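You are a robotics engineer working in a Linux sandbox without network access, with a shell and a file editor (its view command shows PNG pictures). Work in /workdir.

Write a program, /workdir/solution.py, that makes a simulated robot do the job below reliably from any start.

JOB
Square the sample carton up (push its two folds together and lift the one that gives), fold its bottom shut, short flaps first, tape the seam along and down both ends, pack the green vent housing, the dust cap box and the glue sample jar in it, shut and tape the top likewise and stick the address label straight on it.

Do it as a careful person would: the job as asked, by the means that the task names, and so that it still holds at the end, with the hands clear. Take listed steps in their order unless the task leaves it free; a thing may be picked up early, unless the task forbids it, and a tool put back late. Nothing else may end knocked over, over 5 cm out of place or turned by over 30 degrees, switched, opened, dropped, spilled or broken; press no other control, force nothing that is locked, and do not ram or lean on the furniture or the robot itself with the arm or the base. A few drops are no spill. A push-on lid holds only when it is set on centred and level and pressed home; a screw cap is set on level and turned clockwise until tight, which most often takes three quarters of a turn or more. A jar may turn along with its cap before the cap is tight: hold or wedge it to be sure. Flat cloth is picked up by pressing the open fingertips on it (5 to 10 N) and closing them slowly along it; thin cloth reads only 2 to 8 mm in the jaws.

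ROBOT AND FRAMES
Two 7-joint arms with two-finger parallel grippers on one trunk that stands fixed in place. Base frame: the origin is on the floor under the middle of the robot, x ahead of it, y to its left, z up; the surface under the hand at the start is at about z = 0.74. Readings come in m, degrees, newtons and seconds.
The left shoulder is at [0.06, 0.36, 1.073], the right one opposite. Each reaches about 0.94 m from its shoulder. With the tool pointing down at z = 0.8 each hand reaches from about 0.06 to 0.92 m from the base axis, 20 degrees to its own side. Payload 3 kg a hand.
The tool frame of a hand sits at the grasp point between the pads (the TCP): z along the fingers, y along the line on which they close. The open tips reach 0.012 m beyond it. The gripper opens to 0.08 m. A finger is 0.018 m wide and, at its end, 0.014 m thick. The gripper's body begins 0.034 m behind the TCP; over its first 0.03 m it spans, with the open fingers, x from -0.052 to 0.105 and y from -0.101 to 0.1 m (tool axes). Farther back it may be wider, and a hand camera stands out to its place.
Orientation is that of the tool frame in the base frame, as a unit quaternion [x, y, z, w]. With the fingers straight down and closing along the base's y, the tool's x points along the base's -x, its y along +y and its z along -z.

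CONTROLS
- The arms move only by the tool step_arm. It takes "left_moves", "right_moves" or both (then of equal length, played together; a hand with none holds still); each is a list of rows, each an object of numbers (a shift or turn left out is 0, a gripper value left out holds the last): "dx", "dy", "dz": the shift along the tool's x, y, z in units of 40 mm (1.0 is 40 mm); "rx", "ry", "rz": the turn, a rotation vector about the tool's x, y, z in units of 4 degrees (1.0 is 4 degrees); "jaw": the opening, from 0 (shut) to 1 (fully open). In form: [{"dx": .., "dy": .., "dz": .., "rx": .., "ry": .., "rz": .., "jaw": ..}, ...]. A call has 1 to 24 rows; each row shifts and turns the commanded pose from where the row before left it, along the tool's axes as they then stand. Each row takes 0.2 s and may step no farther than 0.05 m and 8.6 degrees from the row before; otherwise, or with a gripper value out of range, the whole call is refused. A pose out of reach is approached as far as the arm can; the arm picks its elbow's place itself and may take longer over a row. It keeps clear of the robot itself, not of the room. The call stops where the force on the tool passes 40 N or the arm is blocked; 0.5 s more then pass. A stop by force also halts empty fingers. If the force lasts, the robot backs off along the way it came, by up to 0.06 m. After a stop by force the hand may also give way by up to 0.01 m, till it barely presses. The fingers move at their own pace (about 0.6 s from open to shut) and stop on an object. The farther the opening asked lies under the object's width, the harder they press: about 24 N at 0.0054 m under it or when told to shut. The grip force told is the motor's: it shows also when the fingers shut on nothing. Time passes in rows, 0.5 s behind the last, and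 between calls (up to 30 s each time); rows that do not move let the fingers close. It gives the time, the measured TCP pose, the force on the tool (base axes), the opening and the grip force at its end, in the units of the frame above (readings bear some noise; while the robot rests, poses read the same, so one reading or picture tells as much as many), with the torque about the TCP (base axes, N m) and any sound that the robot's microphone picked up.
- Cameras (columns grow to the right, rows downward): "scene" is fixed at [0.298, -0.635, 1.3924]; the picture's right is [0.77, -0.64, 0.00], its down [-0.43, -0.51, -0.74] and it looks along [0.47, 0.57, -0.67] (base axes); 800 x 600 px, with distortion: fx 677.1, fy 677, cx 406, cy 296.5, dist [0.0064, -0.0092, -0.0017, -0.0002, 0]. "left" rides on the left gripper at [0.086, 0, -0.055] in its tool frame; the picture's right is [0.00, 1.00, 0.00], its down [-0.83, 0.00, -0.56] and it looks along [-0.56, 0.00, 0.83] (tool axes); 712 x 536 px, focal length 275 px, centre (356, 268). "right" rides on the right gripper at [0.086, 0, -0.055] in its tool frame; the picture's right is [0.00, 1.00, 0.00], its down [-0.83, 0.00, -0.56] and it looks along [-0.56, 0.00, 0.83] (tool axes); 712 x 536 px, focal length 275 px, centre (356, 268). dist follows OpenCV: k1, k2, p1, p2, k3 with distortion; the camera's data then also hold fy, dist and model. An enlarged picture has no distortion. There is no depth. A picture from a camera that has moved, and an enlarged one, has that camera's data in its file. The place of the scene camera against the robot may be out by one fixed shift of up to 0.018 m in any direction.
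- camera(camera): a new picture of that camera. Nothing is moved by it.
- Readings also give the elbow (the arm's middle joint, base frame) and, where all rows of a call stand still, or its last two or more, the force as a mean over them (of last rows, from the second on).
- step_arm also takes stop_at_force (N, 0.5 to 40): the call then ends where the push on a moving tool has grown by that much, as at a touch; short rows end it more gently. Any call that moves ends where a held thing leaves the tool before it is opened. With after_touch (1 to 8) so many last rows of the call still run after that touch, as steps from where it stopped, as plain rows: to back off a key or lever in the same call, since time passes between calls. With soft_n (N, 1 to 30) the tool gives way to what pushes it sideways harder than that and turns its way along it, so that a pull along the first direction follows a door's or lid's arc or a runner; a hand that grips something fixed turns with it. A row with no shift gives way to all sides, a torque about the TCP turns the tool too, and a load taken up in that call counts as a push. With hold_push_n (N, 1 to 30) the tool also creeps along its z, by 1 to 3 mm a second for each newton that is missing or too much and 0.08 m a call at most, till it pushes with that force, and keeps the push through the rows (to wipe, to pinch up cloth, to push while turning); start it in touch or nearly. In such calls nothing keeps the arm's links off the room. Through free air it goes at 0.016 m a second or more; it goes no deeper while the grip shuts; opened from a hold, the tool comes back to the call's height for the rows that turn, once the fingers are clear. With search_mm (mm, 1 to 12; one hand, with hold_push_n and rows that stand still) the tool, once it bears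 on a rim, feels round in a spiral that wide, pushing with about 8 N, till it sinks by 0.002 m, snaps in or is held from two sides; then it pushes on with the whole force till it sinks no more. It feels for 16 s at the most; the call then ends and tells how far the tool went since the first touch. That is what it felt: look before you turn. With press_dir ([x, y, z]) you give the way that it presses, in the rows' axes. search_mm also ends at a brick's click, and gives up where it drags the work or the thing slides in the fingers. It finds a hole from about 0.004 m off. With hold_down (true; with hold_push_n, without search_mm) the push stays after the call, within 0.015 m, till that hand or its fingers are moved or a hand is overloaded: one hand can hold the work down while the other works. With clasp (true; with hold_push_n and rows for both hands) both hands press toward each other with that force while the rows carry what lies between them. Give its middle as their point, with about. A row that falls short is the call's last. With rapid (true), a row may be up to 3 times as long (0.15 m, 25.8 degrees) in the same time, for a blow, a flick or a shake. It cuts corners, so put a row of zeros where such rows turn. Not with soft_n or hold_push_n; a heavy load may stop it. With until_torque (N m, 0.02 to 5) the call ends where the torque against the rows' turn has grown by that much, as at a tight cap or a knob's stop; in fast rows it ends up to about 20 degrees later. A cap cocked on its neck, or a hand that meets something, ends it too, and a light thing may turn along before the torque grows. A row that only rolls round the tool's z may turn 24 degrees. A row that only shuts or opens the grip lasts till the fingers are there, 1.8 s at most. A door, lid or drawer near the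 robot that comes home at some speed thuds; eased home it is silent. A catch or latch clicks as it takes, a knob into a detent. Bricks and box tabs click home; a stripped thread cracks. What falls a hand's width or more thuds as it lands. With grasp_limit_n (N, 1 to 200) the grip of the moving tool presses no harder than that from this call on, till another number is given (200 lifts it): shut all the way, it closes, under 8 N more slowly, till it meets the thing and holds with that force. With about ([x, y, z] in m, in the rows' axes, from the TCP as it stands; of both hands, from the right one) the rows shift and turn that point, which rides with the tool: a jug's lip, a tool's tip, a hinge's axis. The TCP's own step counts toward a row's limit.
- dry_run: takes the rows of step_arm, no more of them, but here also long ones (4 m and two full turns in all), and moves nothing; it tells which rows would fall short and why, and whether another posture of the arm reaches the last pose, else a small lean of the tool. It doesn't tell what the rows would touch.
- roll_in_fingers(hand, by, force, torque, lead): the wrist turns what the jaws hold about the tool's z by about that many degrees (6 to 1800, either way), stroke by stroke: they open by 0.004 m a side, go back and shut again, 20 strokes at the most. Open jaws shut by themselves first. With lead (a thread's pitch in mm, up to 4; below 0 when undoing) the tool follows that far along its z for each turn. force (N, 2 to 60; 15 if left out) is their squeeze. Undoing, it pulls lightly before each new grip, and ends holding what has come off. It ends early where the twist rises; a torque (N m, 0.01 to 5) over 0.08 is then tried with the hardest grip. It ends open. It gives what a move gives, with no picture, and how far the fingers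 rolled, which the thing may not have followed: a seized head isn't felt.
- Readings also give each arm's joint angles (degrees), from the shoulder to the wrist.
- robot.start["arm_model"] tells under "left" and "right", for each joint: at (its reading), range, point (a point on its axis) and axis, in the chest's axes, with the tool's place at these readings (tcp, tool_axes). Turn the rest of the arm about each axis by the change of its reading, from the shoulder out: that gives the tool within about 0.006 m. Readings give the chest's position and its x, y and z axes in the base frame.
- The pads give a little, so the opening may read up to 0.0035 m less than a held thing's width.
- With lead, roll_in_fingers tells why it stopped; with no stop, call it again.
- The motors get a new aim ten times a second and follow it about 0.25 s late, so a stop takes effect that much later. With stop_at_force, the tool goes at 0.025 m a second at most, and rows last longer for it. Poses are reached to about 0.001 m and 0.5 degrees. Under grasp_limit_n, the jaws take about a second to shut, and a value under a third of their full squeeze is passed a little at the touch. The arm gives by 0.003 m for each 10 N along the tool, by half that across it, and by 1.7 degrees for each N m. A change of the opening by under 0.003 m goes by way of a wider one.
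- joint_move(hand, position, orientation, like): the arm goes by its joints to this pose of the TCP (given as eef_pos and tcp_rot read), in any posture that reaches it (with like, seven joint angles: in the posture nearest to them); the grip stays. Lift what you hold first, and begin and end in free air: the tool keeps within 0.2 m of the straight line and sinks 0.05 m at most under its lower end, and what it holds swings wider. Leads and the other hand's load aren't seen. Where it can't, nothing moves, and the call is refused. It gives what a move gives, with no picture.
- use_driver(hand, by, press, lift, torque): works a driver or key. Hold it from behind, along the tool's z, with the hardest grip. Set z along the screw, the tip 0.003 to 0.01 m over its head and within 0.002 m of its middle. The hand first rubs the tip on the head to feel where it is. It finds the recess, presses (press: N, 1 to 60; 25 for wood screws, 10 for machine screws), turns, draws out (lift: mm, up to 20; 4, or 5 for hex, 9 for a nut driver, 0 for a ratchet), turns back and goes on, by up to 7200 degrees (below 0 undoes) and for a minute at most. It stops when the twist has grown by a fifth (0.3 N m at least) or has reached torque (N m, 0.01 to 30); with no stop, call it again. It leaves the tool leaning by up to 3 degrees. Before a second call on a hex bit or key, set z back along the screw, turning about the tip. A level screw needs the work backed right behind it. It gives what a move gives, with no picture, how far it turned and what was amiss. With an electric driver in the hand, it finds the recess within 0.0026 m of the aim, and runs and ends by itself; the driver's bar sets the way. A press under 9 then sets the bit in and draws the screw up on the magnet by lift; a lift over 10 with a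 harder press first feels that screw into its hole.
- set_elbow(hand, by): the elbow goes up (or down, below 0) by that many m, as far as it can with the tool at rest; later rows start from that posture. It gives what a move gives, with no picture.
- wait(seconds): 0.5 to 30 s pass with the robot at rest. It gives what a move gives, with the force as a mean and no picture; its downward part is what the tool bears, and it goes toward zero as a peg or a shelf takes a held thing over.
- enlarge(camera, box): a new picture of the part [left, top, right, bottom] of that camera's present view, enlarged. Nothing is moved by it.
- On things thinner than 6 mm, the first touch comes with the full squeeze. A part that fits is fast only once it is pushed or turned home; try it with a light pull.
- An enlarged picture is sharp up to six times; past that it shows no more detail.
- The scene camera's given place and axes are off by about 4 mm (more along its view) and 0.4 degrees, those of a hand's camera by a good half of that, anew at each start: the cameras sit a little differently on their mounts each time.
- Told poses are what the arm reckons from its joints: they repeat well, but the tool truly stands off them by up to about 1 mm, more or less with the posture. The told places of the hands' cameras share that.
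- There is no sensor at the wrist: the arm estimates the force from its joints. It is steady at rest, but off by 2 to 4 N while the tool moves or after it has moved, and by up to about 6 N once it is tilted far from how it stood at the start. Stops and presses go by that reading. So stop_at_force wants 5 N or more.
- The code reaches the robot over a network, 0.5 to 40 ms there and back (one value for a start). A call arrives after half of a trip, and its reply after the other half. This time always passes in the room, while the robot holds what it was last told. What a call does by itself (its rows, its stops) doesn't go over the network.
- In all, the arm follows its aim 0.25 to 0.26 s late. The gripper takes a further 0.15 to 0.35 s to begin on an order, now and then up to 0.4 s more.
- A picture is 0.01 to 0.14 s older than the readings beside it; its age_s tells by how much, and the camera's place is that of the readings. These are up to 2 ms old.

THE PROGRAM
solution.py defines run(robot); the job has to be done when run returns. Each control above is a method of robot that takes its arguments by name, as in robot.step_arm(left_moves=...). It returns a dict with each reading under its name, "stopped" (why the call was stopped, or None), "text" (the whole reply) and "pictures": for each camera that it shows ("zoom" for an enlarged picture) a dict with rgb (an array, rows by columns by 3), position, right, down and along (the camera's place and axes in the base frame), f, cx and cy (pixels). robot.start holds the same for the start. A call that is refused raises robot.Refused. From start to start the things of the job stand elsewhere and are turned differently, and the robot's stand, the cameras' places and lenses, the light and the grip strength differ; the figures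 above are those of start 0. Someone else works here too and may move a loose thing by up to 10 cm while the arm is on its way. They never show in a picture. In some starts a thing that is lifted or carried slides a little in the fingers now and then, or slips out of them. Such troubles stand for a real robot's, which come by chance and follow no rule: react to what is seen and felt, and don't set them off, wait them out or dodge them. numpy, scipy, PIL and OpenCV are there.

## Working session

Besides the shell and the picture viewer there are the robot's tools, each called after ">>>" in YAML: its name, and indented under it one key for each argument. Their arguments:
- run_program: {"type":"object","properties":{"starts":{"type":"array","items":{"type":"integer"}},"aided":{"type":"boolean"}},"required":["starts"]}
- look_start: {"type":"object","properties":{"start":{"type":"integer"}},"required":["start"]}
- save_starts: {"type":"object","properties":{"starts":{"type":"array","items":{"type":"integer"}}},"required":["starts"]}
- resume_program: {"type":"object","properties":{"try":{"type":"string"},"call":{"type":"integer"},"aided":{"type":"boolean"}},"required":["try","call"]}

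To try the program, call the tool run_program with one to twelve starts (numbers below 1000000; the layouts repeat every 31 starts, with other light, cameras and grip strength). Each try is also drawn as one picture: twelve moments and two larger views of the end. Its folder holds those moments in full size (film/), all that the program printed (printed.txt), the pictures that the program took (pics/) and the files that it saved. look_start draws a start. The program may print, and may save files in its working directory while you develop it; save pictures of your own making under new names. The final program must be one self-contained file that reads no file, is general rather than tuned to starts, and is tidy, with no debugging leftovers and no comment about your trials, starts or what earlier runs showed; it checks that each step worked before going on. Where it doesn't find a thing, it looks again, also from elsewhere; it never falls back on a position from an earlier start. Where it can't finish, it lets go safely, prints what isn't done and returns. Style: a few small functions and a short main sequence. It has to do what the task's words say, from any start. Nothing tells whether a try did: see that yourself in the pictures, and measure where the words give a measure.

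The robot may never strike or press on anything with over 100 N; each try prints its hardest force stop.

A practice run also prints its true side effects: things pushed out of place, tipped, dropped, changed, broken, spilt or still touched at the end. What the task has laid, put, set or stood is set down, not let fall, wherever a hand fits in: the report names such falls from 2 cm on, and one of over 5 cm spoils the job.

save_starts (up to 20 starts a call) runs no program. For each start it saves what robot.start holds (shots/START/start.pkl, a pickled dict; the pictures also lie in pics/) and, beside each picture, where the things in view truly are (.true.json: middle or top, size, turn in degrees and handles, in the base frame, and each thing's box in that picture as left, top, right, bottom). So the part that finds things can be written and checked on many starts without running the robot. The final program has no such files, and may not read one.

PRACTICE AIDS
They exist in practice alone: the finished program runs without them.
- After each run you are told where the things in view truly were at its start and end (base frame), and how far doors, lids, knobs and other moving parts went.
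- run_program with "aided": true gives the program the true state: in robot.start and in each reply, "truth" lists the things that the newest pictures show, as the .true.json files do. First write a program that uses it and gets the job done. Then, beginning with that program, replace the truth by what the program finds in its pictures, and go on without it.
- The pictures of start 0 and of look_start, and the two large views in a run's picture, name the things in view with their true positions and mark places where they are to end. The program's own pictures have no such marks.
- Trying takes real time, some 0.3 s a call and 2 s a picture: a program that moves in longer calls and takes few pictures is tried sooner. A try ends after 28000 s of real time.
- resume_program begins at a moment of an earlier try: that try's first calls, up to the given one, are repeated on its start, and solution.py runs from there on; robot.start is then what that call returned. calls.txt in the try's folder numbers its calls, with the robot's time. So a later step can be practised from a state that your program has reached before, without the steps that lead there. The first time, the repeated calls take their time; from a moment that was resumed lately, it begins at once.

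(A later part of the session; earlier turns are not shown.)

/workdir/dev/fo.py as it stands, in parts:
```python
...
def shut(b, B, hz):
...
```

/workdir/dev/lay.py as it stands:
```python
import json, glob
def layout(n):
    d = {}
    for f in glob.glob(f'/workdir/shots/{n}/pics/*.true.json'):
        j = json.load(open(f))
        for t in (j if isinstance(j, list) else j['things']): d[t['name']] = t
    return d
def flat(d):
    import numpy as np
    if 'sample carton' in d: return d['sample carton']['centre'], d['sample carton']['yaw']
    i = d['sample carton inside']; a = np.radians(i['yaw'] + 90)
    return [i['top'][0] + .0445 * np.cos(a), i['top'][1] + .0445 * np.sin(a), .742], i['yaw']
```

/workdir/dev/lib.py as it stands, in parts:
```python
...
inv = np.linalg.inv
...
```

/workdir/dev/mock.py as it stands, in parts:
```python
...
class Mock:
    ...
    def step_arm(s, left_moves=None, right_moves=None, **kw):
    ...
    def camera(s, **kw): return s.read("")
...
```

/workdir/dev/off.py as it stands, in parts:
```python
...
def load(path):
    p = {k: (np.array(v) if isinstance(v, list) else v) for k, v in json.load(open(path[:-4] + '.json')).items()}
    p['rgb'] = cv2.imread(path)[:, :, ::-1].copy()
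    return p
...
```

```bash
cd /workdir && mkdir -p src && cat > src/a_base.py <<'EOF'
"""Sets the sample carton up, packs it, tapes it and labels it.

Poses are 4x4 matrices in the base frame; lengths are in metres and angles in degrees.
A thing's pose lies on the table under its middle.
"""
from itertools import product

import cv2
import numpy as np
from scipy import ndimage
from scipy.spatial.transform import Rotation


# Geometry

def sin(angle):
    return np.sin(np.radians(angle))


def cos(angle):
    return np.cos(np.radians(angle))


def wrap(angle, period=360):
    return (angle + period / 2) % period - period / 2


def at(x=0.0, y=0.0, z=0.0):
    pose = np.eye(4)
    pose[:3, 3] = x, y, z
    return pose


def turn(vector):
    pose = np.eye(4)
    pose[:3, :3] = cv2.Rodrigues(np.radians(vector))[0]
    return pose


def rx(angle):
    return turn([angle, 0, 0])


def ry(angle):
    return turn([0, angle, 0])


def rz(angle):
    return turn([0, 0, angle])


def relative(origin, pose):
    return np.linalg.inv(origin) @ pose


def transform(pose, points):
    return np.asarray(points) @ pose[:3, :3].T + pose[:3, 3]


def bearing(vector):
    return np.degrees(np.arctan2(vector[1], vector[0]))


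def heading(pose):
    """The turn of a pose about the vertical, whatever its tilt."""
    return bearing([pose[0, 0] + pose[1, 1], pose[1, 0] - pose[0, 1]])


def difference(start, end):
    """The shift and the rotation vector from one pose to another, in the axes of the first."""
    step = relative(start, end)
    return step[:3, 3], Rotation.from_matrix(step[:3, :3]).as_rotvec(degrees=True)


def near(one, other, distance, angle):
    shift, spin = difference(one, other)
    return np.linalg.norm(shift) <= distance and np.linalg.norm(spin) <= angle


def blend(start, end, part):
    shift, spin = difference(start, end)
    return start @ at(*shift * part) @ turn(spin * part)


def sweep(first, last, step=5):
    return np.linspace(first, last, int(np.ceil(abs(last - first) / step)) + 1)


def lattice(low, high, step=0.012):
    return np.array(list(product(*(sweep(a, b, step) for a, b in zip(low, high)))))


def clearance(points, boxes):
    """The least distance from the points to boxes given as (pose, size); below zero inside one."""
    least = 1.0
    for pose, size in boxes:
        beyond = abs(transform(np.linalg.inv(pose), points)) - np.multiply(size, (0.5, 0.5, 1))
        least = min(least, (np.linalg.norm(np.maximum(beyond, 0), axis=1) + np.minimum(beyond.max(1), 0)).min())
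    return least


# The robot, the bench and the things of the job

TABLE = 0.74
DOWN = ry(180)
TIP = 0.012
OPEN = 0.08
CAMERA = (0.086, 0.0, -0.055)
ABOVE_ALL = TABLE + 0.30

HALF_LENGTH, HALF_WIDTH, WALL, FLAP = 0.12, 0.08, 0.10, 0.08
RIM_INVERTED, RIM_UPRIGHT = 0.178, 0.099
LONG_CREASE, LID = 0.004, 0.006
WORK = at(0.645, -0.16, TABLE) @ rz(70)

HOUSING, BOX, JAR = "vent housing", "dust cap box", "glue jar"
FLAT, GUN, LABEL = "flat carton", "tape gun", "label"
GOODS = {HOUSING: (0.11, 0.054, 0.03), BOX: (0.09, 0.05, 0.036), JAR: (0.047, 0.047, 0.045)}
GRIP_HEIGHT = {HOUSING: 0.021, BOX: 0.025, JAR: 0.042}
GUN_GRIP = at(-0.076, -0.025, 0.029) @ DOWN
FEEDER_HEIGHT = 0.075


class Failed(Exception):
    """A step did not have the result that it should have."""


def require(condition, complaint):
    if not condition:
        raise Failed(complaint)


# Moving

class Hand:
    """One arm; side is 1 for the left and -1 for the right."""

    def __init__(self, arms, name, side):
        self.arms, self.name, self.side = arms, name, side
        self.shoulder = np.array([0.06, 0.36 * side, 1.073])
        self.aim = self.pose()

    def read(self, what):
        return self.arms.reply[f"{self.name}_{what}"]

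    def pose(self):
        return at(*self.read("eef_pos")) @ turn(Rotation.from_quat(self.read("tcp_rot")).as_rotvec(degrees=True))

    def lag(self):
        """How far something holds the hand off its aim."""
        return self.pose()[:3, 3] - self.aim[:3, 3]

    def winding(self, pose):
        """How far the wrist is turned from the middle of its range at this pose."""
        return wrap(heading(pose @ DOWN) - bearing(pose[:3, 3] - self.shoulder) + 45 * self.side)

    def reach_to_spare(self, pose):
        x, y, z = transform(np.linalg.inv(pose), self.shoulder)
        stretch = np.hypot(np.hypot(x, y) - 0.088, z + 0.207)
        return min(0.712 - stretch, (150 - abs(self.winding(pose))) / 1000)

    def route(self, goal, height):
        """Up, across and down, with the wrist turning the way that its range allows."""
        start, end = (at(z=max(0, height - pose[2, 3])) @ pose for pose in (self.aim, goal))
        first, last = self.winding(start), self.winding(end)
        middle = blend(start, end, 0.5)
        if abs(last - first) > 120:
            middle = at(*middle[:3, 3]) @ rz(heading(start @ DOWN) + (last - first) / 2) @ DOWN
        return [start, middle, end, goal]

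    def move(self, *poses, **options):
        return self.arms.play({self: poses}, **options)

    def travel(self, goal, height=ABOVE_ALL, **options):
        return self.move(*self.route(goal, height), **options)

    def grip(self, width):
        self.move(self.aim, jaw=width)
        return self.read("opening")

    def park(self):
        self.travel(at(0.55, 0.42 * self.side - 0.12, 1.08) @ rz(-45 * self.side) @ DOWN)

    def rows(self, poses, jaw):
        rows = []
        for pose in poses:
            shift, spin = difference(self.aim, pose)
            row = dict(zip(("dx", "dy", "dz", "rx", "ry", "rz"), np.r_[shift / 0.04, spin / 4].round(6).tolist()))
            rows.append(row if jaw is None else {**row, "jaw": min(1.0, float(jaw) / OPEN)})
            self.aim = pose
        return rows

    def look(self):
        return View(self.arms.robot.camera(camera=self.name)["pictures"][self.name], self)


class Arms:
    """Both arms, with the robot's latest reply and the sounds that it has heard."""

    def __init__(self, robot):
        self.robot, self.reply, self.heard = robot, robot.start, ""
        self.hands = self.left, self.right = Hand(self, "left", 1), Hand(self, "right", -1)

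    def play(self, paths, jaw=None, step=0.045, hold=0, **options):
        """Takes the hands through their poses together; tells whether a touch ended the move."""
        current, track = [hand.aim for hand in paths], []
        for goals in zip(*paths.values()):
            gaps = [difference(a, b) for a, b in zip(current, goals)]
            count = int(max(max(np.linalg.norm(s) / step, np.linalg.norm(r) / 8) for s, r in gaps) + 0.999)
            track += [[blend(a, b, (i + 1) / count) for a, b in zip(current, goals)] for i in range(count)]
            current = goals
        track += [current] * max(hold, not track)
        for i in range(0, len(track), 24):
            moves = {f"{hand.name}_moves": hand.rows(poses, jaw) for hand, poses in zip(paths, zip(*track[i:i + 24]))}
            self.reply = self.robot.step_arm(**moves, **options)
            text, stopped = self.reply["text"], self.reply["stopped"]
            self.heard += "".join(line for line in text.splitlines() if line.startswith("heard"))
            if stopped or "out of reach" in text:
                for hand in paths:
                    hand.aim = hand.pose()
                require(stopped and "as was asked" in stopped, stopped or "a pose is out of reach")
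                return True
        return False

    def both(self, pose_of, *stations, **options):
        """Moves both hands through pose_of(side, *station) for each station."""
        return self.play({hand: [pose_of(hand.side, *s) for s in stations] for hand in self.hands}, **options)

    def travel(self, pose_of, station, height=ABOVE_ALL, **options):
        self.play({hand: hand.route(pose_of(hand.side, *station), height) for hand in self.hands}, **options)

    def wait(self, seconds):
        self.reply = self.robot.wait(seconds=seconds)


def abreast(side, tilt, edge=0.009):
    """Both fingertips side by side along x, one of their edges at the origin; the hand leans toward side * y."""
    return rx(-side * tilt) @ rz(-side * 90) @ DOWN @ at(edge, 0, -TIP)


def viewpoint(target, towards, distance, slant=20):
    """The hand pose whose camera sees the target from a distance, slant degrees off the vertical."""
    return at(*target) @ rz(towards) @ ry(-slant) @ at(z=distance) @ ry(20) @ DOWN @ at(*np.negative(CAMERA))


EOF
cat > src/c_job.py <<'EOF'
# Handling the goods

HAND_OUTLINE = np.vstack([
    lattice((-0.009, 0.04, TIP), (0.009, 0.054, TIP)), lattice((-0.009, -0.054, TIP), (0.009, -0.04, TIP)),
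    lattice((-0.01, 0.064, -0.025), (0.01, 0.064, -0.025)), lattice((-0.01, -0.064, -0.025), (0.01, -0.064, -0.025)),
    lattice((-0.021, -0.102, -0.06), (0.021, 0.102, -0.034), 0.026),
    lattice((-0.052, -0.015, -0.078), (-0.052, 0.015, -0.042), 0.018),
    lattice((0.072, -0.017, -0.043), (0.107, 0.017, -0.043), 0.018)])
PACK_TILT = 28


def obstacles(bench, without=()):
    boxes = [(bench[name], size) for name, size in GOODS.items() if name in bench and name not in without]
    return boxes + [(bench[LABEL] @ at(0.026), (0.118, 0.12, FEEDER_HEIGHT)),
                    (bench[LABEL], (0.114, 0.076, FEEDER_HEIGHT)),
                    (bench[GUN], (0.108, 0.108, 0.055)), (bench[GUN] @ at(-0.036, -0.03), (0.31, 0.06, 0.048))]


def margin(hand, grasp, boxes):
    """The lesser of the room and the reach that a grasp has to spare."""
    spare = min(hand.reach_to_spare(grasp), 0.02)
    return spare if spare < 0 else min(spare, clearance(transform(grasp, HAND_OUTLINE), boxes))


def best_grasp(hands, bench, name, tilts):
    """The margin, the hand and the pose (relative to the good) of the best grasp."""
    boxes, options = obstacles(bench, [name]), []
    for hand, spin, tilt in product(hands, range(0, 360, 15 if name == JAR else 180), tilts):
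        hold = at(z=GRIP_HEIGHT[name]) @ rz(spin) @ ry(tilt) @ DOWN
        room = margin(hand, bench[name] @ hold, boxes)
        effort = abs(tilt) / 4000 + abs(hand.winding(bench[name] @ hold)) / 50000 - 0.006 * hand.side
        options.append((room - effort, room, hand, hold))
    return max(options, key=lambda option: option[0])[1:]


def footprint(pose, name):
    length, width, _ = GOODS[name]
    return transform(pose, lattice((-length / 2, -width / 2, 0), (length / 2, width / 2, 0), 0.028))


def free_spot(hand, bench, name, hold, border):
    """The place for a good, left of the border if the hand reaches so far, with the most room round it."""
    boxes, options = obstacles(bench, [name]), []
    for x, y, spin in product(sweep(0.59, 0.77, 0.02), sweep(0.0, 0.28, 0.02), range(0, 360, 45)):
        spot = at(x, y, TABLE) @ rz(spin)
        outline = footprint(spot, name)
        if outline[:, 0].min() > 0.56 and outline[:, 1].max() < 0.31:
            room = min(clearance(outline, boxes) / 2, 2 * margin(hand, spot @ hold, boxes), 0.03)
            cost = 0.2 * max(0, border + 0.02 - outline[:, 1].min()) + 0.02 * (outline[:, 1].min() < border + 0.005)
            options.append((room - min(cost, 0.2 * cost + 0.02) - abs(hand.winding(spot @ hold)) / 1e5, spot))
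    return max(options, key=lambda option: option[0])[1]


def pick_up(arms, bench, name, hands, tilts):
    """Takes hold of a good, looking again just before; gives the hand and its pose relative to the good."""
    for _ in range(6):
        room, hand, hold = best_grasp(hands, bench, name, tilts)
        require(room > 0, f"no room to grasp the {name}")
        arms.hands[hand is arms.left].park()
        planned = bench[name]
        hand.travel(at(z=0.085) @ planned @ hold, jaw=OPEN)
        find(arms, bench, name, hand)
        if near(planned, bench[name], 0.012, 6):
            hand.move(at(z=0.05) @ bench[name] @ hold, bench[name] @ hold, step=0.015, hold=1)
            if abs(hand.grip(0) - GOODS[name][1]) < 0.008:
                return hand, hold
            hand.grip(OPEN)
    raise Failed(f"could not grasp the {name}")


def require_held(hand, name):
    require(hand.read("opening") > 0.012, f"the {name} has slipped out of the fingers")


def set_aside(arms, bench, name, border):
    hand, hold = pick_up(arms, bench, name, arms.hands, (0, -12, -24, 15, 30))
    spot = free_spot(hand, bench, name, hold, border)
    hand.travel(at(z=0.015) @ spot @ hold, TABLE + GRIP_HEIGHT[name] + 0.095, step=0.025)
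    require_held(hand, name)
    hand.move(spot @ hold, step=0.004, stop_at_force=8)
    hand.grip(OPEN)
    hand.move(at(z=0.085) @ hand.aim)
    bench[name] = spot
    find(arms, bench, name, hand)


def clear_work_area(arms, bench):
    """Moves the goods that lie where the carton and the hands will be."""
    for _ in range(8):
        border = max(0.06, squaring_place(bench)[1, 3] + 0.26)
        in_the_way = [name for name in GOODS if footprint(bench[name], name)[:, 1].min() < border]
        if not in_the_way:
            return
        name = max(in_the_way, key=lambda n: min(best_grasp(arms.hands, bench, n, (0, -12))[0], 0.01) + bench[n][1, 3] / 100)
        attempt(set_aside, arms, bench, name, border)
    raise Failed("the goods are still in the way")


def inside(carton, y, z, lean):
    """A grasp point in the open carton: the camera clears one wall and the hand leans toward the middle."""
    return carton @ at(-0.018, y, z) @ rx(lean) @ ry(PACK_TILT) @ DOWN


def pack_one(arms, bench, name):
    y, z, lean = {HOUSING: (0.025, 0.031, 15), BOX: (-0.024, 0.035, -15), JAR: (0.019, 0.060, 8)}[name]
    if best_grasp([arms.left], bench, name, [PACK_TILT])[0] < 0.006:
        set_aside(arms, bench, name, 0.08)
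    hand, _ = pick_up(arms, bench, name, [arms.left], [PACK_TILT])
    hand.travel(inside(WORK, 0, 0.235, 0), TABLE + 0.235, step=0.03)
    require_held(hand, name)
    hand.move(inside(WORK, y, 0.17, lean), inside(WORK, y, z + 0.02, lean), step=0.02)
    hand.move(inside(WORK, y, z, lean), step=0.004, stop_at_force=8)
    hand.move(hand.aim, jaw=GOODS[name][1] + 0.012, hold=4)
    hand.move(inside(WORK, y, 0.08, lean), step=0.015)
    if name == HOUSING:
        hand.move(inside(WORK, -0.022, 0.08, -12), jaw=0, hold=3)
        hand.move(inside(WORK, -0.022, 0.03, -12), step=0.015)
        hand.move(inside(WORK, 0.002, 0.03, 0), step=0.005)
        for width in sweep(0.016, OPEN, 0.016):
            hand.grip(width)
    hand.move(inside(WORK, 0, 0.11, 0), inside(WORK, 0, 0.235, 0), step=0.025)
    del bench[name]
    check_packed(arms, bench, hand)


def pack(arms, bench):
    flare(arms)
    for name in GOODS:
        attempt(pack_one, arms, bench, name)
    bring_to_work(arms, WORK, RIM_UPRIGHT)


# Squaring the carton up; the flat carton's pose lies under its lowest wall, with +y toward that wall's fold

def squaring_place(bench):
    """Where the flat carton and the hands at its folds keep clear of the feeder and the gun."""
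    area = np.vstack([lattice((-0.13, -0.28, 0), (0.13, 0.12, 0), 0.02), lattice((-0.1, -0.32, 0), (0.1, 0.2, 0), 0.02)])
    boxes = obstacles(bench, GOODS)
    places = [at(WORK[0, 3], y, TABLE) for y in sweep(-0.25, -0.1, 0.005)]
    return max(places, key=lambda place: min(clearance(transform(place, area), boxes), 0.03) - abs(place[1, 3] + 0.22) / 20)


def drag_into_place(arms, bench):
    hand, place = arms.right, squaring_place(bench)

    def over(flat, z):
        return flat @ at(0, -0.11, z + TIP) @ DOWN

    for _ in range(4):
        hand.travel(viewpoint(transform(bench[FLAT], (0, -0.08, 0)), 0, 0.33), jaw=OPEN)
        flat = find(arms, bench, FLAT, hand)
        if near(flat, place, 0.01, 2.5):
            return
        hand.travel(over(flat, 0.022), TABLE + 0.15)
        hand.move(over(flat, 0.007), step=0.004, hold=1)
        hand.move(*(over(blend(flat, place, part), 0.007) for part in sweep(0, 1, 0.06)), step=0.01, hold=1)
        bench[FLAT] = place
    raise Failed("the flat carton does not slide into place")


def at_fold(side, flat, angle, push, lift=0.0):
    """The fingertips against a fold when the end walls stand at an angle; push is how far they aim into it."""
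    if side > 0:
        tilt = np.interp(angle, [20, 65], [0, 34])
        return flat @ at(0, HALF_LENGTH + 0.003 * sin(angle) - push, 0.021 * sin(tilt) - 0.0005 + lift) @ abreast(1, tilt)
    y = -HALF_LENGTH - 2 * HALF_WIDTH * cos(angle) - 0.003 * sin(angle) + push
    z = 2 * HALF_WIDTH * sin(angle) - np.interp(angle, [0, 4, 25], [-0.001, 0.003, 0.008]) + lift
    return flat @ at(0, y, z) @ abreast(-1, 0)


def break_open(arms, flat):
    """Pushes the two folds together and lifts the one that gives."""
    def arc(first, last, force):
        return [(flat, a, force * np.interp(a, [5, 12, 25, 50, 90], [0.013, 0.009, 0.005, 0.003, 0.002]))
                for a in sweep(first, last, 2 if last < 30 else 4)]

    arms.travel(at_fold, (flat, 0, -0.014, 0.02), TABLE + 0.15, jaw=0.05)
    for force in (1.0, 1.15, 1.3):
        arms.both(at_fold, (flat, 0, -0.014), (flat, 0, 0.003), (flat, 4, 0.003), step=0.005)
        arms.both(at_fold, (flat, 4, 0.013 * force), step=0.003, hold=3)
        arms.both(at_fold, *arc(6, 28, force), hold=1)
        if arms.left.lag()[1] - arms.right.lag()[1] < 0.011 * force + 0.003:
            arms.both(at_fold, *arc(32, 84, 1), hold=10)
            arms.both(at_fold, *arc(80, 32, 1))
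            arms.right.move(at_fold(-1, flat, 24, -0.02), at_fold(-1, flat, 24, -0.02, 0.1), step=0.015)
            return
        arms.both(at_fold, *arc(28, 0, 0))
    raise Failed("the folds do not give")


def overbend(arms, flat):
    """Takes the end walls well past upright, so that they spring back to about square."""
    def corner(angle, inset, rise):
        return flat @ at(0, inset - HALF_LENGTH - 2 * HALF_WIDTH * cos(angle), rise + 2 * HALF_WIDTH * sin(angle))

    def hook(side, angle, push):
        if side > 0:
            return at_fold(side, flat, angle, push)
        tilt = np.interp(angle, [60, 86], [14, 8])
        return corner(angle, push + 0.001 - 0.003 * sin(angle), -0.004) @ rx(tilt) @ DOWN @ at(0, OPEN / 2, -TIP)

    def on_top(angle, rise):
        return corner(angle, 0.078, rise) @ rx(4) @ DOWN @ at(0, -OPEN / 2, -TIP)

    arms.right.travel(hook(-1, 18, -0.014), TABLE + 0.17, jaw=OPEN)
    arms.both(hook, *((a, np.interp(a, [18, 30, 90], [0, 0.003, 0.002])) for a in sweep(18, 86, 4)))
    arms.right.move(on_top(86, 0.001), step=0.003, hold=2)
    require(arms.right.lag()[2] > 0.002, "the walls have not come up")
    arms.left.move(at(0, 0.02, 0.04) @ arms.left.aim, flat @ at(0, 0.16, 0.15) @ abreast(1, 20), flat @ at(0, 0.32, 0.2) @ abreast(1, 20))
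    arms.right.move(*(on_top(a, 0.001) for a in sweep(88, 128, 3)))
    arms.wait(8)
    arms.right.move(*(on_top(a, np.interp(a, [68, 100], [0.014, 0.004])) for a in sweep(124, 68, 4)))


def upend(arms, flat):
    """Clasps the lying tube by its end walls, which squares it, and stands it up with its bottom flaps on top."""
    tube = flat @ at(0, -0.019)

    def clasp(side, z, half, roll=-45):
        return tube @ at(z=z) @ ry(roll) @ at(0, side * half) @ abreast(side, 48)

    arms.travel(clasp, (0.17, 0.16), TABLE + 0.22, jaw=0.04)
    arms.both(clasp, (0.081, 0.145), step=0.02)
    arms.both(clasp, (0.081, 0.118), step=0.005, hold=1)
    require(arms.left.lag()[1] - arms.right.lag()[1] > 0.005, "the carton is not between the hands")
    arms.both(clasp, *((0.166, 0.118, roll) for roll in sweep(-45, 45)), step=0.02)
    arms.both(clasp, (0.132, 0.118, 45), (0.132, 0.15, 45), step=0.008)
    arms.both(clasp, (0.22, 0.18, 30))
    return tube


def square_up(arms, bench):
    arms.left.park()
    drag_into_place(arms, bench)
    break_open(arms, bench[FLAT])
    overbend(arms, bench[FLAT])
    bring_to_work(arms, upend(arms, bench[FLAT]), RIM_INVERTED)


# Folding; the standing carton's +y runs along the seam toward the left hand, and rim is its short creases' height

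def bring_to_work(arms, guess, rim):
    """Carries the open carton to the work place by its two short flaps."""
    def pinch(side, carton, rise):
        return carton @ at(0, side * (HALF_LENGTH + 0.0015), rim + 0.062 + rise) @ DOWN

    for _ in range(3):
        start = find_carton(arms, guess, rim)
        arms.travel(pinch, (start, 0.05), jaw=0.06)
        arms.both(pinch, (start, 0), step=0.02)
        arms.both(pinch, (start, 0), jaw=0)
        held = all(hand.read("opening") > 0.001 for hand in arms.hands)
        if held:
            arms.both(pinch, *((blend(start, WORK, part), 0.005) for part in sweep(0, 1, 0.06)), (WORK, 0), hold=2)
            held = all(hand.read("opening") > 0.001 for hand in arms.hands)
        guess = WORK if held else start
        arms.play({hand: [hand.aim] for hand in arms.hands}, jaw=0.04)
        arms.play({hand: [at(z=0.05) @ hand.aim] for hand in arms.hands})
        if held:
            return
    raise Failed("could not carry the carton by its flaps")


def on_flap(side, crease, half, angle, radius, tilt, pad=False):
    """The inner fingertip on a flap that is bent inward by an angle, the hand leaning outward."""
    y = half - radius * sin(angle) + 0.003 * cos(angle) * (not pad)
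    z = radius * cos(angle) + 0.003 * sin(angle) * (not pad)
    finger = OPEN / 2 + np.interp(angle + tilt, [80, 110], [0.014, 0]) * (not pad)
    return crease @ at(0, side * y, z) @ rx(-side * tilt) @ DOWN @ at(0, side * finger, -TIP)


def fold_short_flaps(arms, rim):
    """Bends them far into the carton and holds them there, so that they spring back to level."""
    def outside(side, y, z):
        return WORK @ at(0, side * y, rim + z) @ DOWN

    def push(side, angle):
        radius, tilt = np.interp(angle, [0, 70, 100], [0.045, 0.038, 0.028]), np.interp(angle, [10, 80, 120], [0, 10, 5])
        return on_flap(side, WORK @ at(z=rim), HALF_LENGTH, angle, radius, tilt)

    arms.travel(outside, (0.148, 0.112), TABLE + rim + 0.112, jaw=0, hold=2)
    arms.both(outside, (0.148, 0.072), (0.178, 0.057))
    arms.both(outside, (0.178, 0.057), jaw=OPEN)
    arms.both(push, *zip(sweep(0, 158, 6)))
    arms.wait(9)
    arms.both(push, *zip(sweep(150, 60, 10)))
    arms.both(outside, (0.148, 0.112))


def fold_long_flaps(arms, rim):
    def push(side, angle, rise=0.0):
        radius, tilt = np.interp(angle, [-72, -50, 0, 90], [0.08, 0.066, 0.05, 0.038]), np.interp(angle, [-55, 0, 60], [40, 10, 22])
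        return on_flap(side, WORK @ at(z=rim + LONG_CREASE + rise) @ rz(-90), HALF_WIDTH, angle, radius, tilt)

    first = -72 if rim == RIM_UPRIGHT else -24
    arms.travel(push, (first, 0.07), TABLE + rim + 0.12, jaw=OPEN)
    arms.both(push, *zip(sweep(first, 88, 6)), step=0.025)
    arms.wait(5)
    arms.both(push, *zip(sweep(80, 20, 10)), (20, 0.06))


def fold_shut(arms, rim):
    fold_short_flaps(arms, rim)
    check_short_flaps(arms, rim)
    fold_long_flaps(arms, rim)


def flare(arms):
    """Bends the long top flaps outward to let a hand in."""
    def pull(side, angle, rise=0.0):
        crease = WORK @ at(z=RIM_UPRIGHT + LONG_CREASE + rise) @ rz(-90)
        return on_flap(side, crease, HALF_WIDTH, angle, 0.06, np.interp(angle, [-60, 0], [0, 12]), pad=True)

    arms.travel(pull, (12, 0.05), TABLE + 0.23, jaw=OPEN)
    arms.both(pull, *zip(sweep(12, -88, 6)), step=0.02)
    arms.wait(7)
    arms.both(pull, *zip(sweep(-80, -20, 10)), (-20, 0.06))


def turn_over(arms):
    """Clasps the carton by its long walls and rolls it end over end onto its taped bottom."""
    carton = find_carton(arms, WORK, RIM_INVERTED, shut=True)

    def clasp(side, z, half, tilt, roll=0):
        edge = 0.009 * np.clip((90 - tilt) / 10, -1, 1)
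        return carton @ at(z=z) @ rz(-90) @ ry(roll) @ at(0, side * half, edge) @ abreast(side, tilt, edge)

    arms.travel(clasp, (0.26, 0.15, 20), jaw=0.06)
    arms.both(clasp, (0.19, 0.12, 70), (0.108, 0.1, 75))
    arms.both(clasp, (0.108, 0.077, 75), step=0.005, hold=1)
    require((arms.left.lag() - arms.right.lag()) @ carton[:3, 0] > 0.004, "the carton is not between the hands")
    arms.both(clasp, *((0.2, 0.077, 90, roll) for roll in sweep(0, 180, 6)), (0.12, 0.077, 118, 180), (0.09, 0.077, 118, 180), step=0.02)
    arms.both(clasp, (0.075, 0.077, 118, 180), step=0.005, hold=1)
    arms.both(clasp, (0.08, 0.1, 118, 180), step=0.008)
    arms.both(clasp, (0.24, 0.11, 110, 180), *((0.24, 0.12, 90, roll) for roll in sweep(180, 0, 45)), (0.26, 0.14, 20))
    bring_to_work(arms, carton, RIM_UPRIGHT)


# Taping

def roller(lid, y, z, lean=0, x=0.0):
    """The hand pose that puts the gun's roller at a place, the gun leaning forward along the seam."""
    return lid @ at(x, y, z) @ rx(-lean) @ at(0, -0.0325, 0.1805) @ ry(90) @ rz(180)


def take_gun(arms, bench):
    hand = arms.right
    for _ in range(4):
        planned = bench[GUN]
        hand.travel(planned @ at(0.04, 0, 0.12) @ GUN_GRIP, jaw=OPEN)
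        if near(planned, find(arms, bench, GUN, hand), 0.015, 8):
            hand.move(at(z=0.05) @ bench[GUN] @ GUN_GRIP, bench[GUN] @ GUN_GRIP, jaw=0.055, step=0.02, hold=2)
            if abs(hand.grip(0) - 0.022) < 0.005:
                hand.move(at(z=0.1) @ hand.aim, step=0.02)
                return
            hand.grip(0.055)
    raise Failed("could not grasp the tape gun")


def put_gun_back(arms, bench):
    hand, home = arms.right, bench[GUN] @ GUN_GRIP
    hand.move(at(0.64, -0.52, 1.0) @ DOWN, at(z=0.07) @ home)
    hand.move(at(z=0.012) @ home, step=0.02)
    hand.move(at(z=-0.001) @ home, step=0.004, hold=2)
    hand.grip(0.055)
    hand.move(at(z=0.1) @ home)


def hold_down(hand, place, depth):
    """Presses both fingertips on the long flaps and makes sure that these lie shut."""
    pose = place @ abreast(1, 30, -0.008)
    hand.move(at(z=0.045) @ pose)
    hand.move(at(z=-depth) @ pose, step=0.007, hold=2)
    require(abs(hand.pose()[2, 3] - pose[2, 3]) < 0.006, "the long flaps do not lie shut")


def run_tape(arms, lid):
    """Rolls the tape up the far end, along the seam and down the near end, and cuts it there."""
    gun, end, wall, top, drop = arms.right, 0.123, 0.131, 0.01, -0.054
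    arms.heard = ""
    gun.move(at(0.66, -0.52, 1.0) @ DOWN, roller(lid, -0.12, drop + 0.02, x=-0.17), roller(lid, -0.165, drop, x=-0.1))
    gun.move(roller(lid, -0.16, drop), roller(lid, -0.145, drop), step=0.02)
    require_held(gun, GUN)
    gun.move(roller(lid, -wall + 0.001, drop), step=0.003, hold=4)
    gun.move(roller(lid, -wall, 0), *(roller(lid, -end - 0.008 * cos(a), top * sin(a)) for a in sweep(15, 90, 15)),
             roller(lid, -0.06, top), step=0.006)
    require("rip" in arms.heard, "the tape has not taken")
    arms.left.move(at(z=0.055) @ arms.left.aim, step=0.01)
    hold_down(arms.left, lid @ at(0.066, 0.04) @ rz(-90), 0.013)
    gun.move(*(roller(lid, y, top, np.interp(y, [0.04, end], [0, 40])) for y in sweep(-0.06, end, 0.008)))
    gun.move(*(roller(lid, end + 0.001 + 0.0125 * sin(a), 0.001 + 0.0105 * cos(a), 40 + a / 4.5) for a in sweep(15, 90, 15)),
             roller(lid, wall + 0.004, -0.006, 60), roller(lid, wall, -0.012, 60), roller(lid, wall, drop, 60), step=0.006, hold=2)
    arms.heard = ""
    for lean in (52, 45, 40, 36, 32, 28):
        gun.move(roller(lid, wall + max(0, 0.024 * cos(lean) - 0.0105 * sin(lean) - 0.0135), drop, lean), step=0.008, hold=2)
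        if "snap" in arms.heard:
            break
    gun.move(roller(lid, 0.17, drop, lean), step=0.006)
    require("snap" in arms.heard, "the tape is not cut")


def tape_seam(arms, bench, rim):
    lid = WORK @ at(z=rim + LID)
    arms.right.park()
    arms.left.travel(lid @ at(0, 0.065, 0.085) @ abreast(1, 30, -0.008), lid[2, 3] + 0.1, jaw=OPEN)
    hold_down(arms.left, lid @ at(0, 0.065), 0.015)
    take_gun(arms, bench)
    run_tape(arms, lid)
    arms.left.move(at(z=0.05) @ arms.left.aim, at(0, 0.12, 0.15) @ arms.left.aim, step=0.02)
    arms.right.move(roller(lid, 0.19, -0.03, 30), roller(lid, 0.19, 0.04, 10), roller(lid, 0.1, 0.04, x=-0.18))
    put_gun_back(arms, bench)
    check_tape(arms, rim)


# The label; its pose has +x from the free end toward the feeder

def by_tab(label, peeled, pitch, skew):
    """The pinch on the label's free end when that is bent up by pitch and a further length is peeled off."""
    return label @ at(peeled - 0.019) @ ry(pitch) @ at(-0.031 - peeled) @ rz(-skew) @ ry(-90) @ rz(-90) @ DOWN


def peel_label(arms, bench):
    hand = arms.left
    for _ in range(3):
        hand.travel(viewpoint(transform(bench[LABEL], (0, 0, FEEDER_HEIGHT)), -30, 0.22, 40), jaw=OPEN)
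        label = find(arms, bench, LABEL, hand) @ at(z=FEEDER_HEIGHT)
        skew = np.clip(heading(label) + 20, 0, 35)
        grasp = by_tab(label, 0, 35, skew)
        around = at(*label[:3, :3] @ (-0.006, 0, -0.01)) @ grasp
        hand.travel(at(*label[:3, :3] @ (-0.028, 0, 0.006)) @ around, TABLE + 0.24, jaw=0.04)
        hand.move(around, step=0.008)
        hand.move(grasp, jaw=0, step=0.003, hold=4)
        hand.move(by_tab(label, 0, 50, skew), by_tab(label, 0.12, 50, skew), step=0.006)
        if label_in_hand(hand, label):
            return skew
        hand.grip(OPEN)
    raise Failed("could not peel the label off")


def stick_label(arms, bench):
    carton = find_carton(arms, WORK, RIM_UPRIGHT, shut=True)
    label = carton @ at(0.038, 0, RIM_UPRIGHT + LID) @ rz(-90)
    left, right = arms.hands

    def dab(x, y, z):
        return label @ at(x, y, z + 0.007) @ rz(-50) @ ry(35) @ rz(-150) @ DOWN @ at(z=-TIP)

    right.park()
    skew = peel_label(arms, bench)
    left.travel(by_tab(label @ at(0.034, 0, 0.09), 0, 45, skew), TABLE + 0.26)
    left.move(by_tab(label @ at(0.034, 0, 0.065), 0, 45, skew), by_tab(label @ at(0.016, 0, 0.038), 0, 45, skew),
              by_tab(label @ at(z=0.002), 0, 60, skew), step=0.005)
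    right.travel(at(0, -0.08, 0.04) @ dab(0.043, -0.014, 0.012), TABLE + 0.2, jaw=0)
    right.move(dab(0.043, -0.014, 0.012), step=0.02)
    right.move(dab(0.043, -0.014, -0.006), step=0.004, hold=3)
    left.grip(0.02)
    free = at(*label[:3, :3] @ (-0.006, 0, 0.01)) @ left.aim
    left.move(free, at(*label[:3, :3] @ (-0.045, 0, 0)) @ free, step=0.003)
    left.move(at(*label[:3, :3] @ (-0.08, 0.1, 0.1)) @ free)
    left.park()
    for x, y in ((0, -0.018), (-0.038, -0.018), (-0.038, 0.018), (0, 0.018), (0.038, 0.018)):
        right.move(at(z=0.018) @ right.aim, dab(x, y, 0.012), dab(x, y, -0.006), step=0.006, hold=3)
    right.move(at(z=0.03) @ right.aim, step=0.01)
    check_label(arms, label)


# The job

def let_go(arms):
    arms.play({hand: [hand.aim] for hand in arms.hands}, jaw=OPEN)


def attempt(step, arms, *arguments):
    return step(arms, *arguments)


def run(robot):
    arms, bench = Arms(robot), {}
    steps = [("find the things", lambda: survey(arms, bench)),
             ("clear the work area", lambda: clear_work_area(arms, bench)),
             ("square the carton up", lambda: square_up(arms, bench)),
             ("fold the bottom", lambda: fold_shut(arms, RIM_INVERTED)),
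             ("tape the bottom", lambda: tape_seam(arms, bench, RIM_INVERTED)),
             ("turn the carton over", lambda: turn_over(arms)),
             ("pack the goods", lambda: pack(arms, bench)),
             ("fold the top", lambda: fold_shut(arms, RIM_UPRIGHT)),
             ("tape the top", lambda: tape_seam(arms, bench, RIM_UPRIGHT)),
             ("stick the label on", lambda: stick_label(arms, bench))]
    steps = choose(steps, arms, bench)
    try:
        while steps:
            begin(steps[0][0], arms, bench)
            steps[0][1]()
            steps.pop(0)
        for hand in arms.hands:
            hand.park()
    except (Failed, robot.Refused) as trouble:
        print(f"Stopped: {trouble}. Not done: {', '.join(name for name, _ in steps)}.")
        failed(arms)
EOF
cat runs/042_start30/pics/003_right.json | head -30; sed -n 1,12p runs/046_start17/printed.txt | cut -c1-200; ls runs/046_start17
```

```text
{"position": [0.8103, -0.0883, 0.8266], "right": [-0.9821, 0.1879, 0.0047], "down": [0.0068, 0.0107, 0.9999], "along": [0.1878, 0.9822, -0.0119], "f": 274.7, "cx": 356.0, "cy": 268.0, "age_s": 0.036}#2 271s  r [ 734 -160  951] e[ 0 -1  0] a0.3 F[ 1  0 -1] o0.0 q[ -30   54   55   84   -7   64 -124]
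   L [(array([0.0102, 0.0003, 0.016 ]), -111.0, 0, [0.923, 0.957])]
#4 273s  r [ 734 -159  941] e[0 0 6] a0.3 F[-6 -2 12] o0.0 q[ -30   54   54   84   -8   62 -124]
   L [(array([0.0099, 0.0013, 0.016 ]), -111.0, 0, [0.923, 0.957])]
#6 274s grip l [ 661 -112  954] e[ 0 -1  1] a0.2 F[0 1 2] o0.0202 q[ 12  40  31  93 -53  31 -38]
   L [(array([0.0035, 0.001 , 0.016 ]), -111.0, 18, [0.923, 0.957])]
#8 276s  l [ 655 -110  965] e[ 0 -1  1] a0.2 F[1 2 1] o0.0202 q[ 11  38  32  95 -52  32 -38]
   L [(array([0.0045, 0.0014, 0.016 ]), -111.0, 18, [0.923, 0.958])]
#10 278s  l [ 637 -102  965] e[0 0 1] a0.2 F[1 0 0] o0.0202 q[  9  35  33  99 -54  30 -35]
   L [(array([0.0004, 0.0009, 0.    ]), -111.0, 1, [0.923, 0.924])]
#12 280s  l [618 -95 965] e[0 0 1] a0.2 F[2 1 1] o0.0202 q[  9  32  34 104 -54  29 -33]
   L [(array([0.0004, 0.0009, 0.    ]), -111.0, 1, [0.923, 0.924])]
calls.txt
film
film.png
pics
printed.txt
solution.py
```

```bash
cd /workdir; ls -la src; wc -l src/*; python3 -m py_compile src/a_base.py src/c_job.py && echo ok; python3 - <<'EOF'
import pickle
s=pickle.load(open('/workdir/shots/4/start.pkl','rb')); print(list(s)); print({k:(v if k!='rgb' else v.shape) for k,v in s['pictures']['left'].items()})
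exec(open('/workdir/dev/lay.py').read())
print([n for n in range(31) if 'red tape gun' in layout(n)], [n for n in range(31) if 'leaflet' in layout(n)])
print(sorted(set(k for n in range(31) for k in layout(n))))
EOF
```

```text
total 44
drwxr-xr-x  2 agent agent  4096 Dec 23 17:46 .
drwxr-xr-x 10 agent agent  4096 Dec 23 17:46 ..
-rw-r--r--  1 agent agent  8415 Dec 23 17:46 a_base.py
-rw-r--r--  1 agent agent 23356 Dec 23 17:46 c_job.py
  245 src/a_base.py
  499 src/c_job.py
  744 total
ok
['stopped', 'text', 'clock', 'left_eef_pos', 'left_tcp_rot', 'left_force', 'left_moment', 'left_opening', 'left_gripper_force', 'left_joint angles', 'left_elbow', 'right_eef_pos', 'right_tcp_rot', 'right_force', 'right_moment', 'right_opening', 'right_gripper_force', 'right_joint angles', 'right_elbow', 'chest position', 'chest axes', 'pictures', 'arm_model']
{'position': array([0.5389, 0.1448, 1.0767]), 'right': array([ 1.e-04,  1.e+00, -4.e-04]), 'down': array([8.263e-01, 2.000e-04, 5.633e-01]), 'along': array([ 5.633e-01, -3.000e-04, -8.263e-01]), 'f': 274.7, 'cx': 356.0, 'cy': 268.0, 'age_s': 0.036, 'rgb': (536, 712, 3)}
[14, 20] []
['address label', 'dust cap box', 'glue sample jar', 'green vent housing', 'label feeder', 'red tape gun', 'sample carton', 'sample carton back bottom flap', 'sample carton back top flap', 'sample carton back wall', 'sample carton front bottom flap', 'sample carton front top flap', 'sample carton inside', 'sample carton left bottom flap', 'sample carton left top flap', 'sample carton left wall', 'sample carton right bottom flap', 'sample carton right top flap', 'sample carton right wall']
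```

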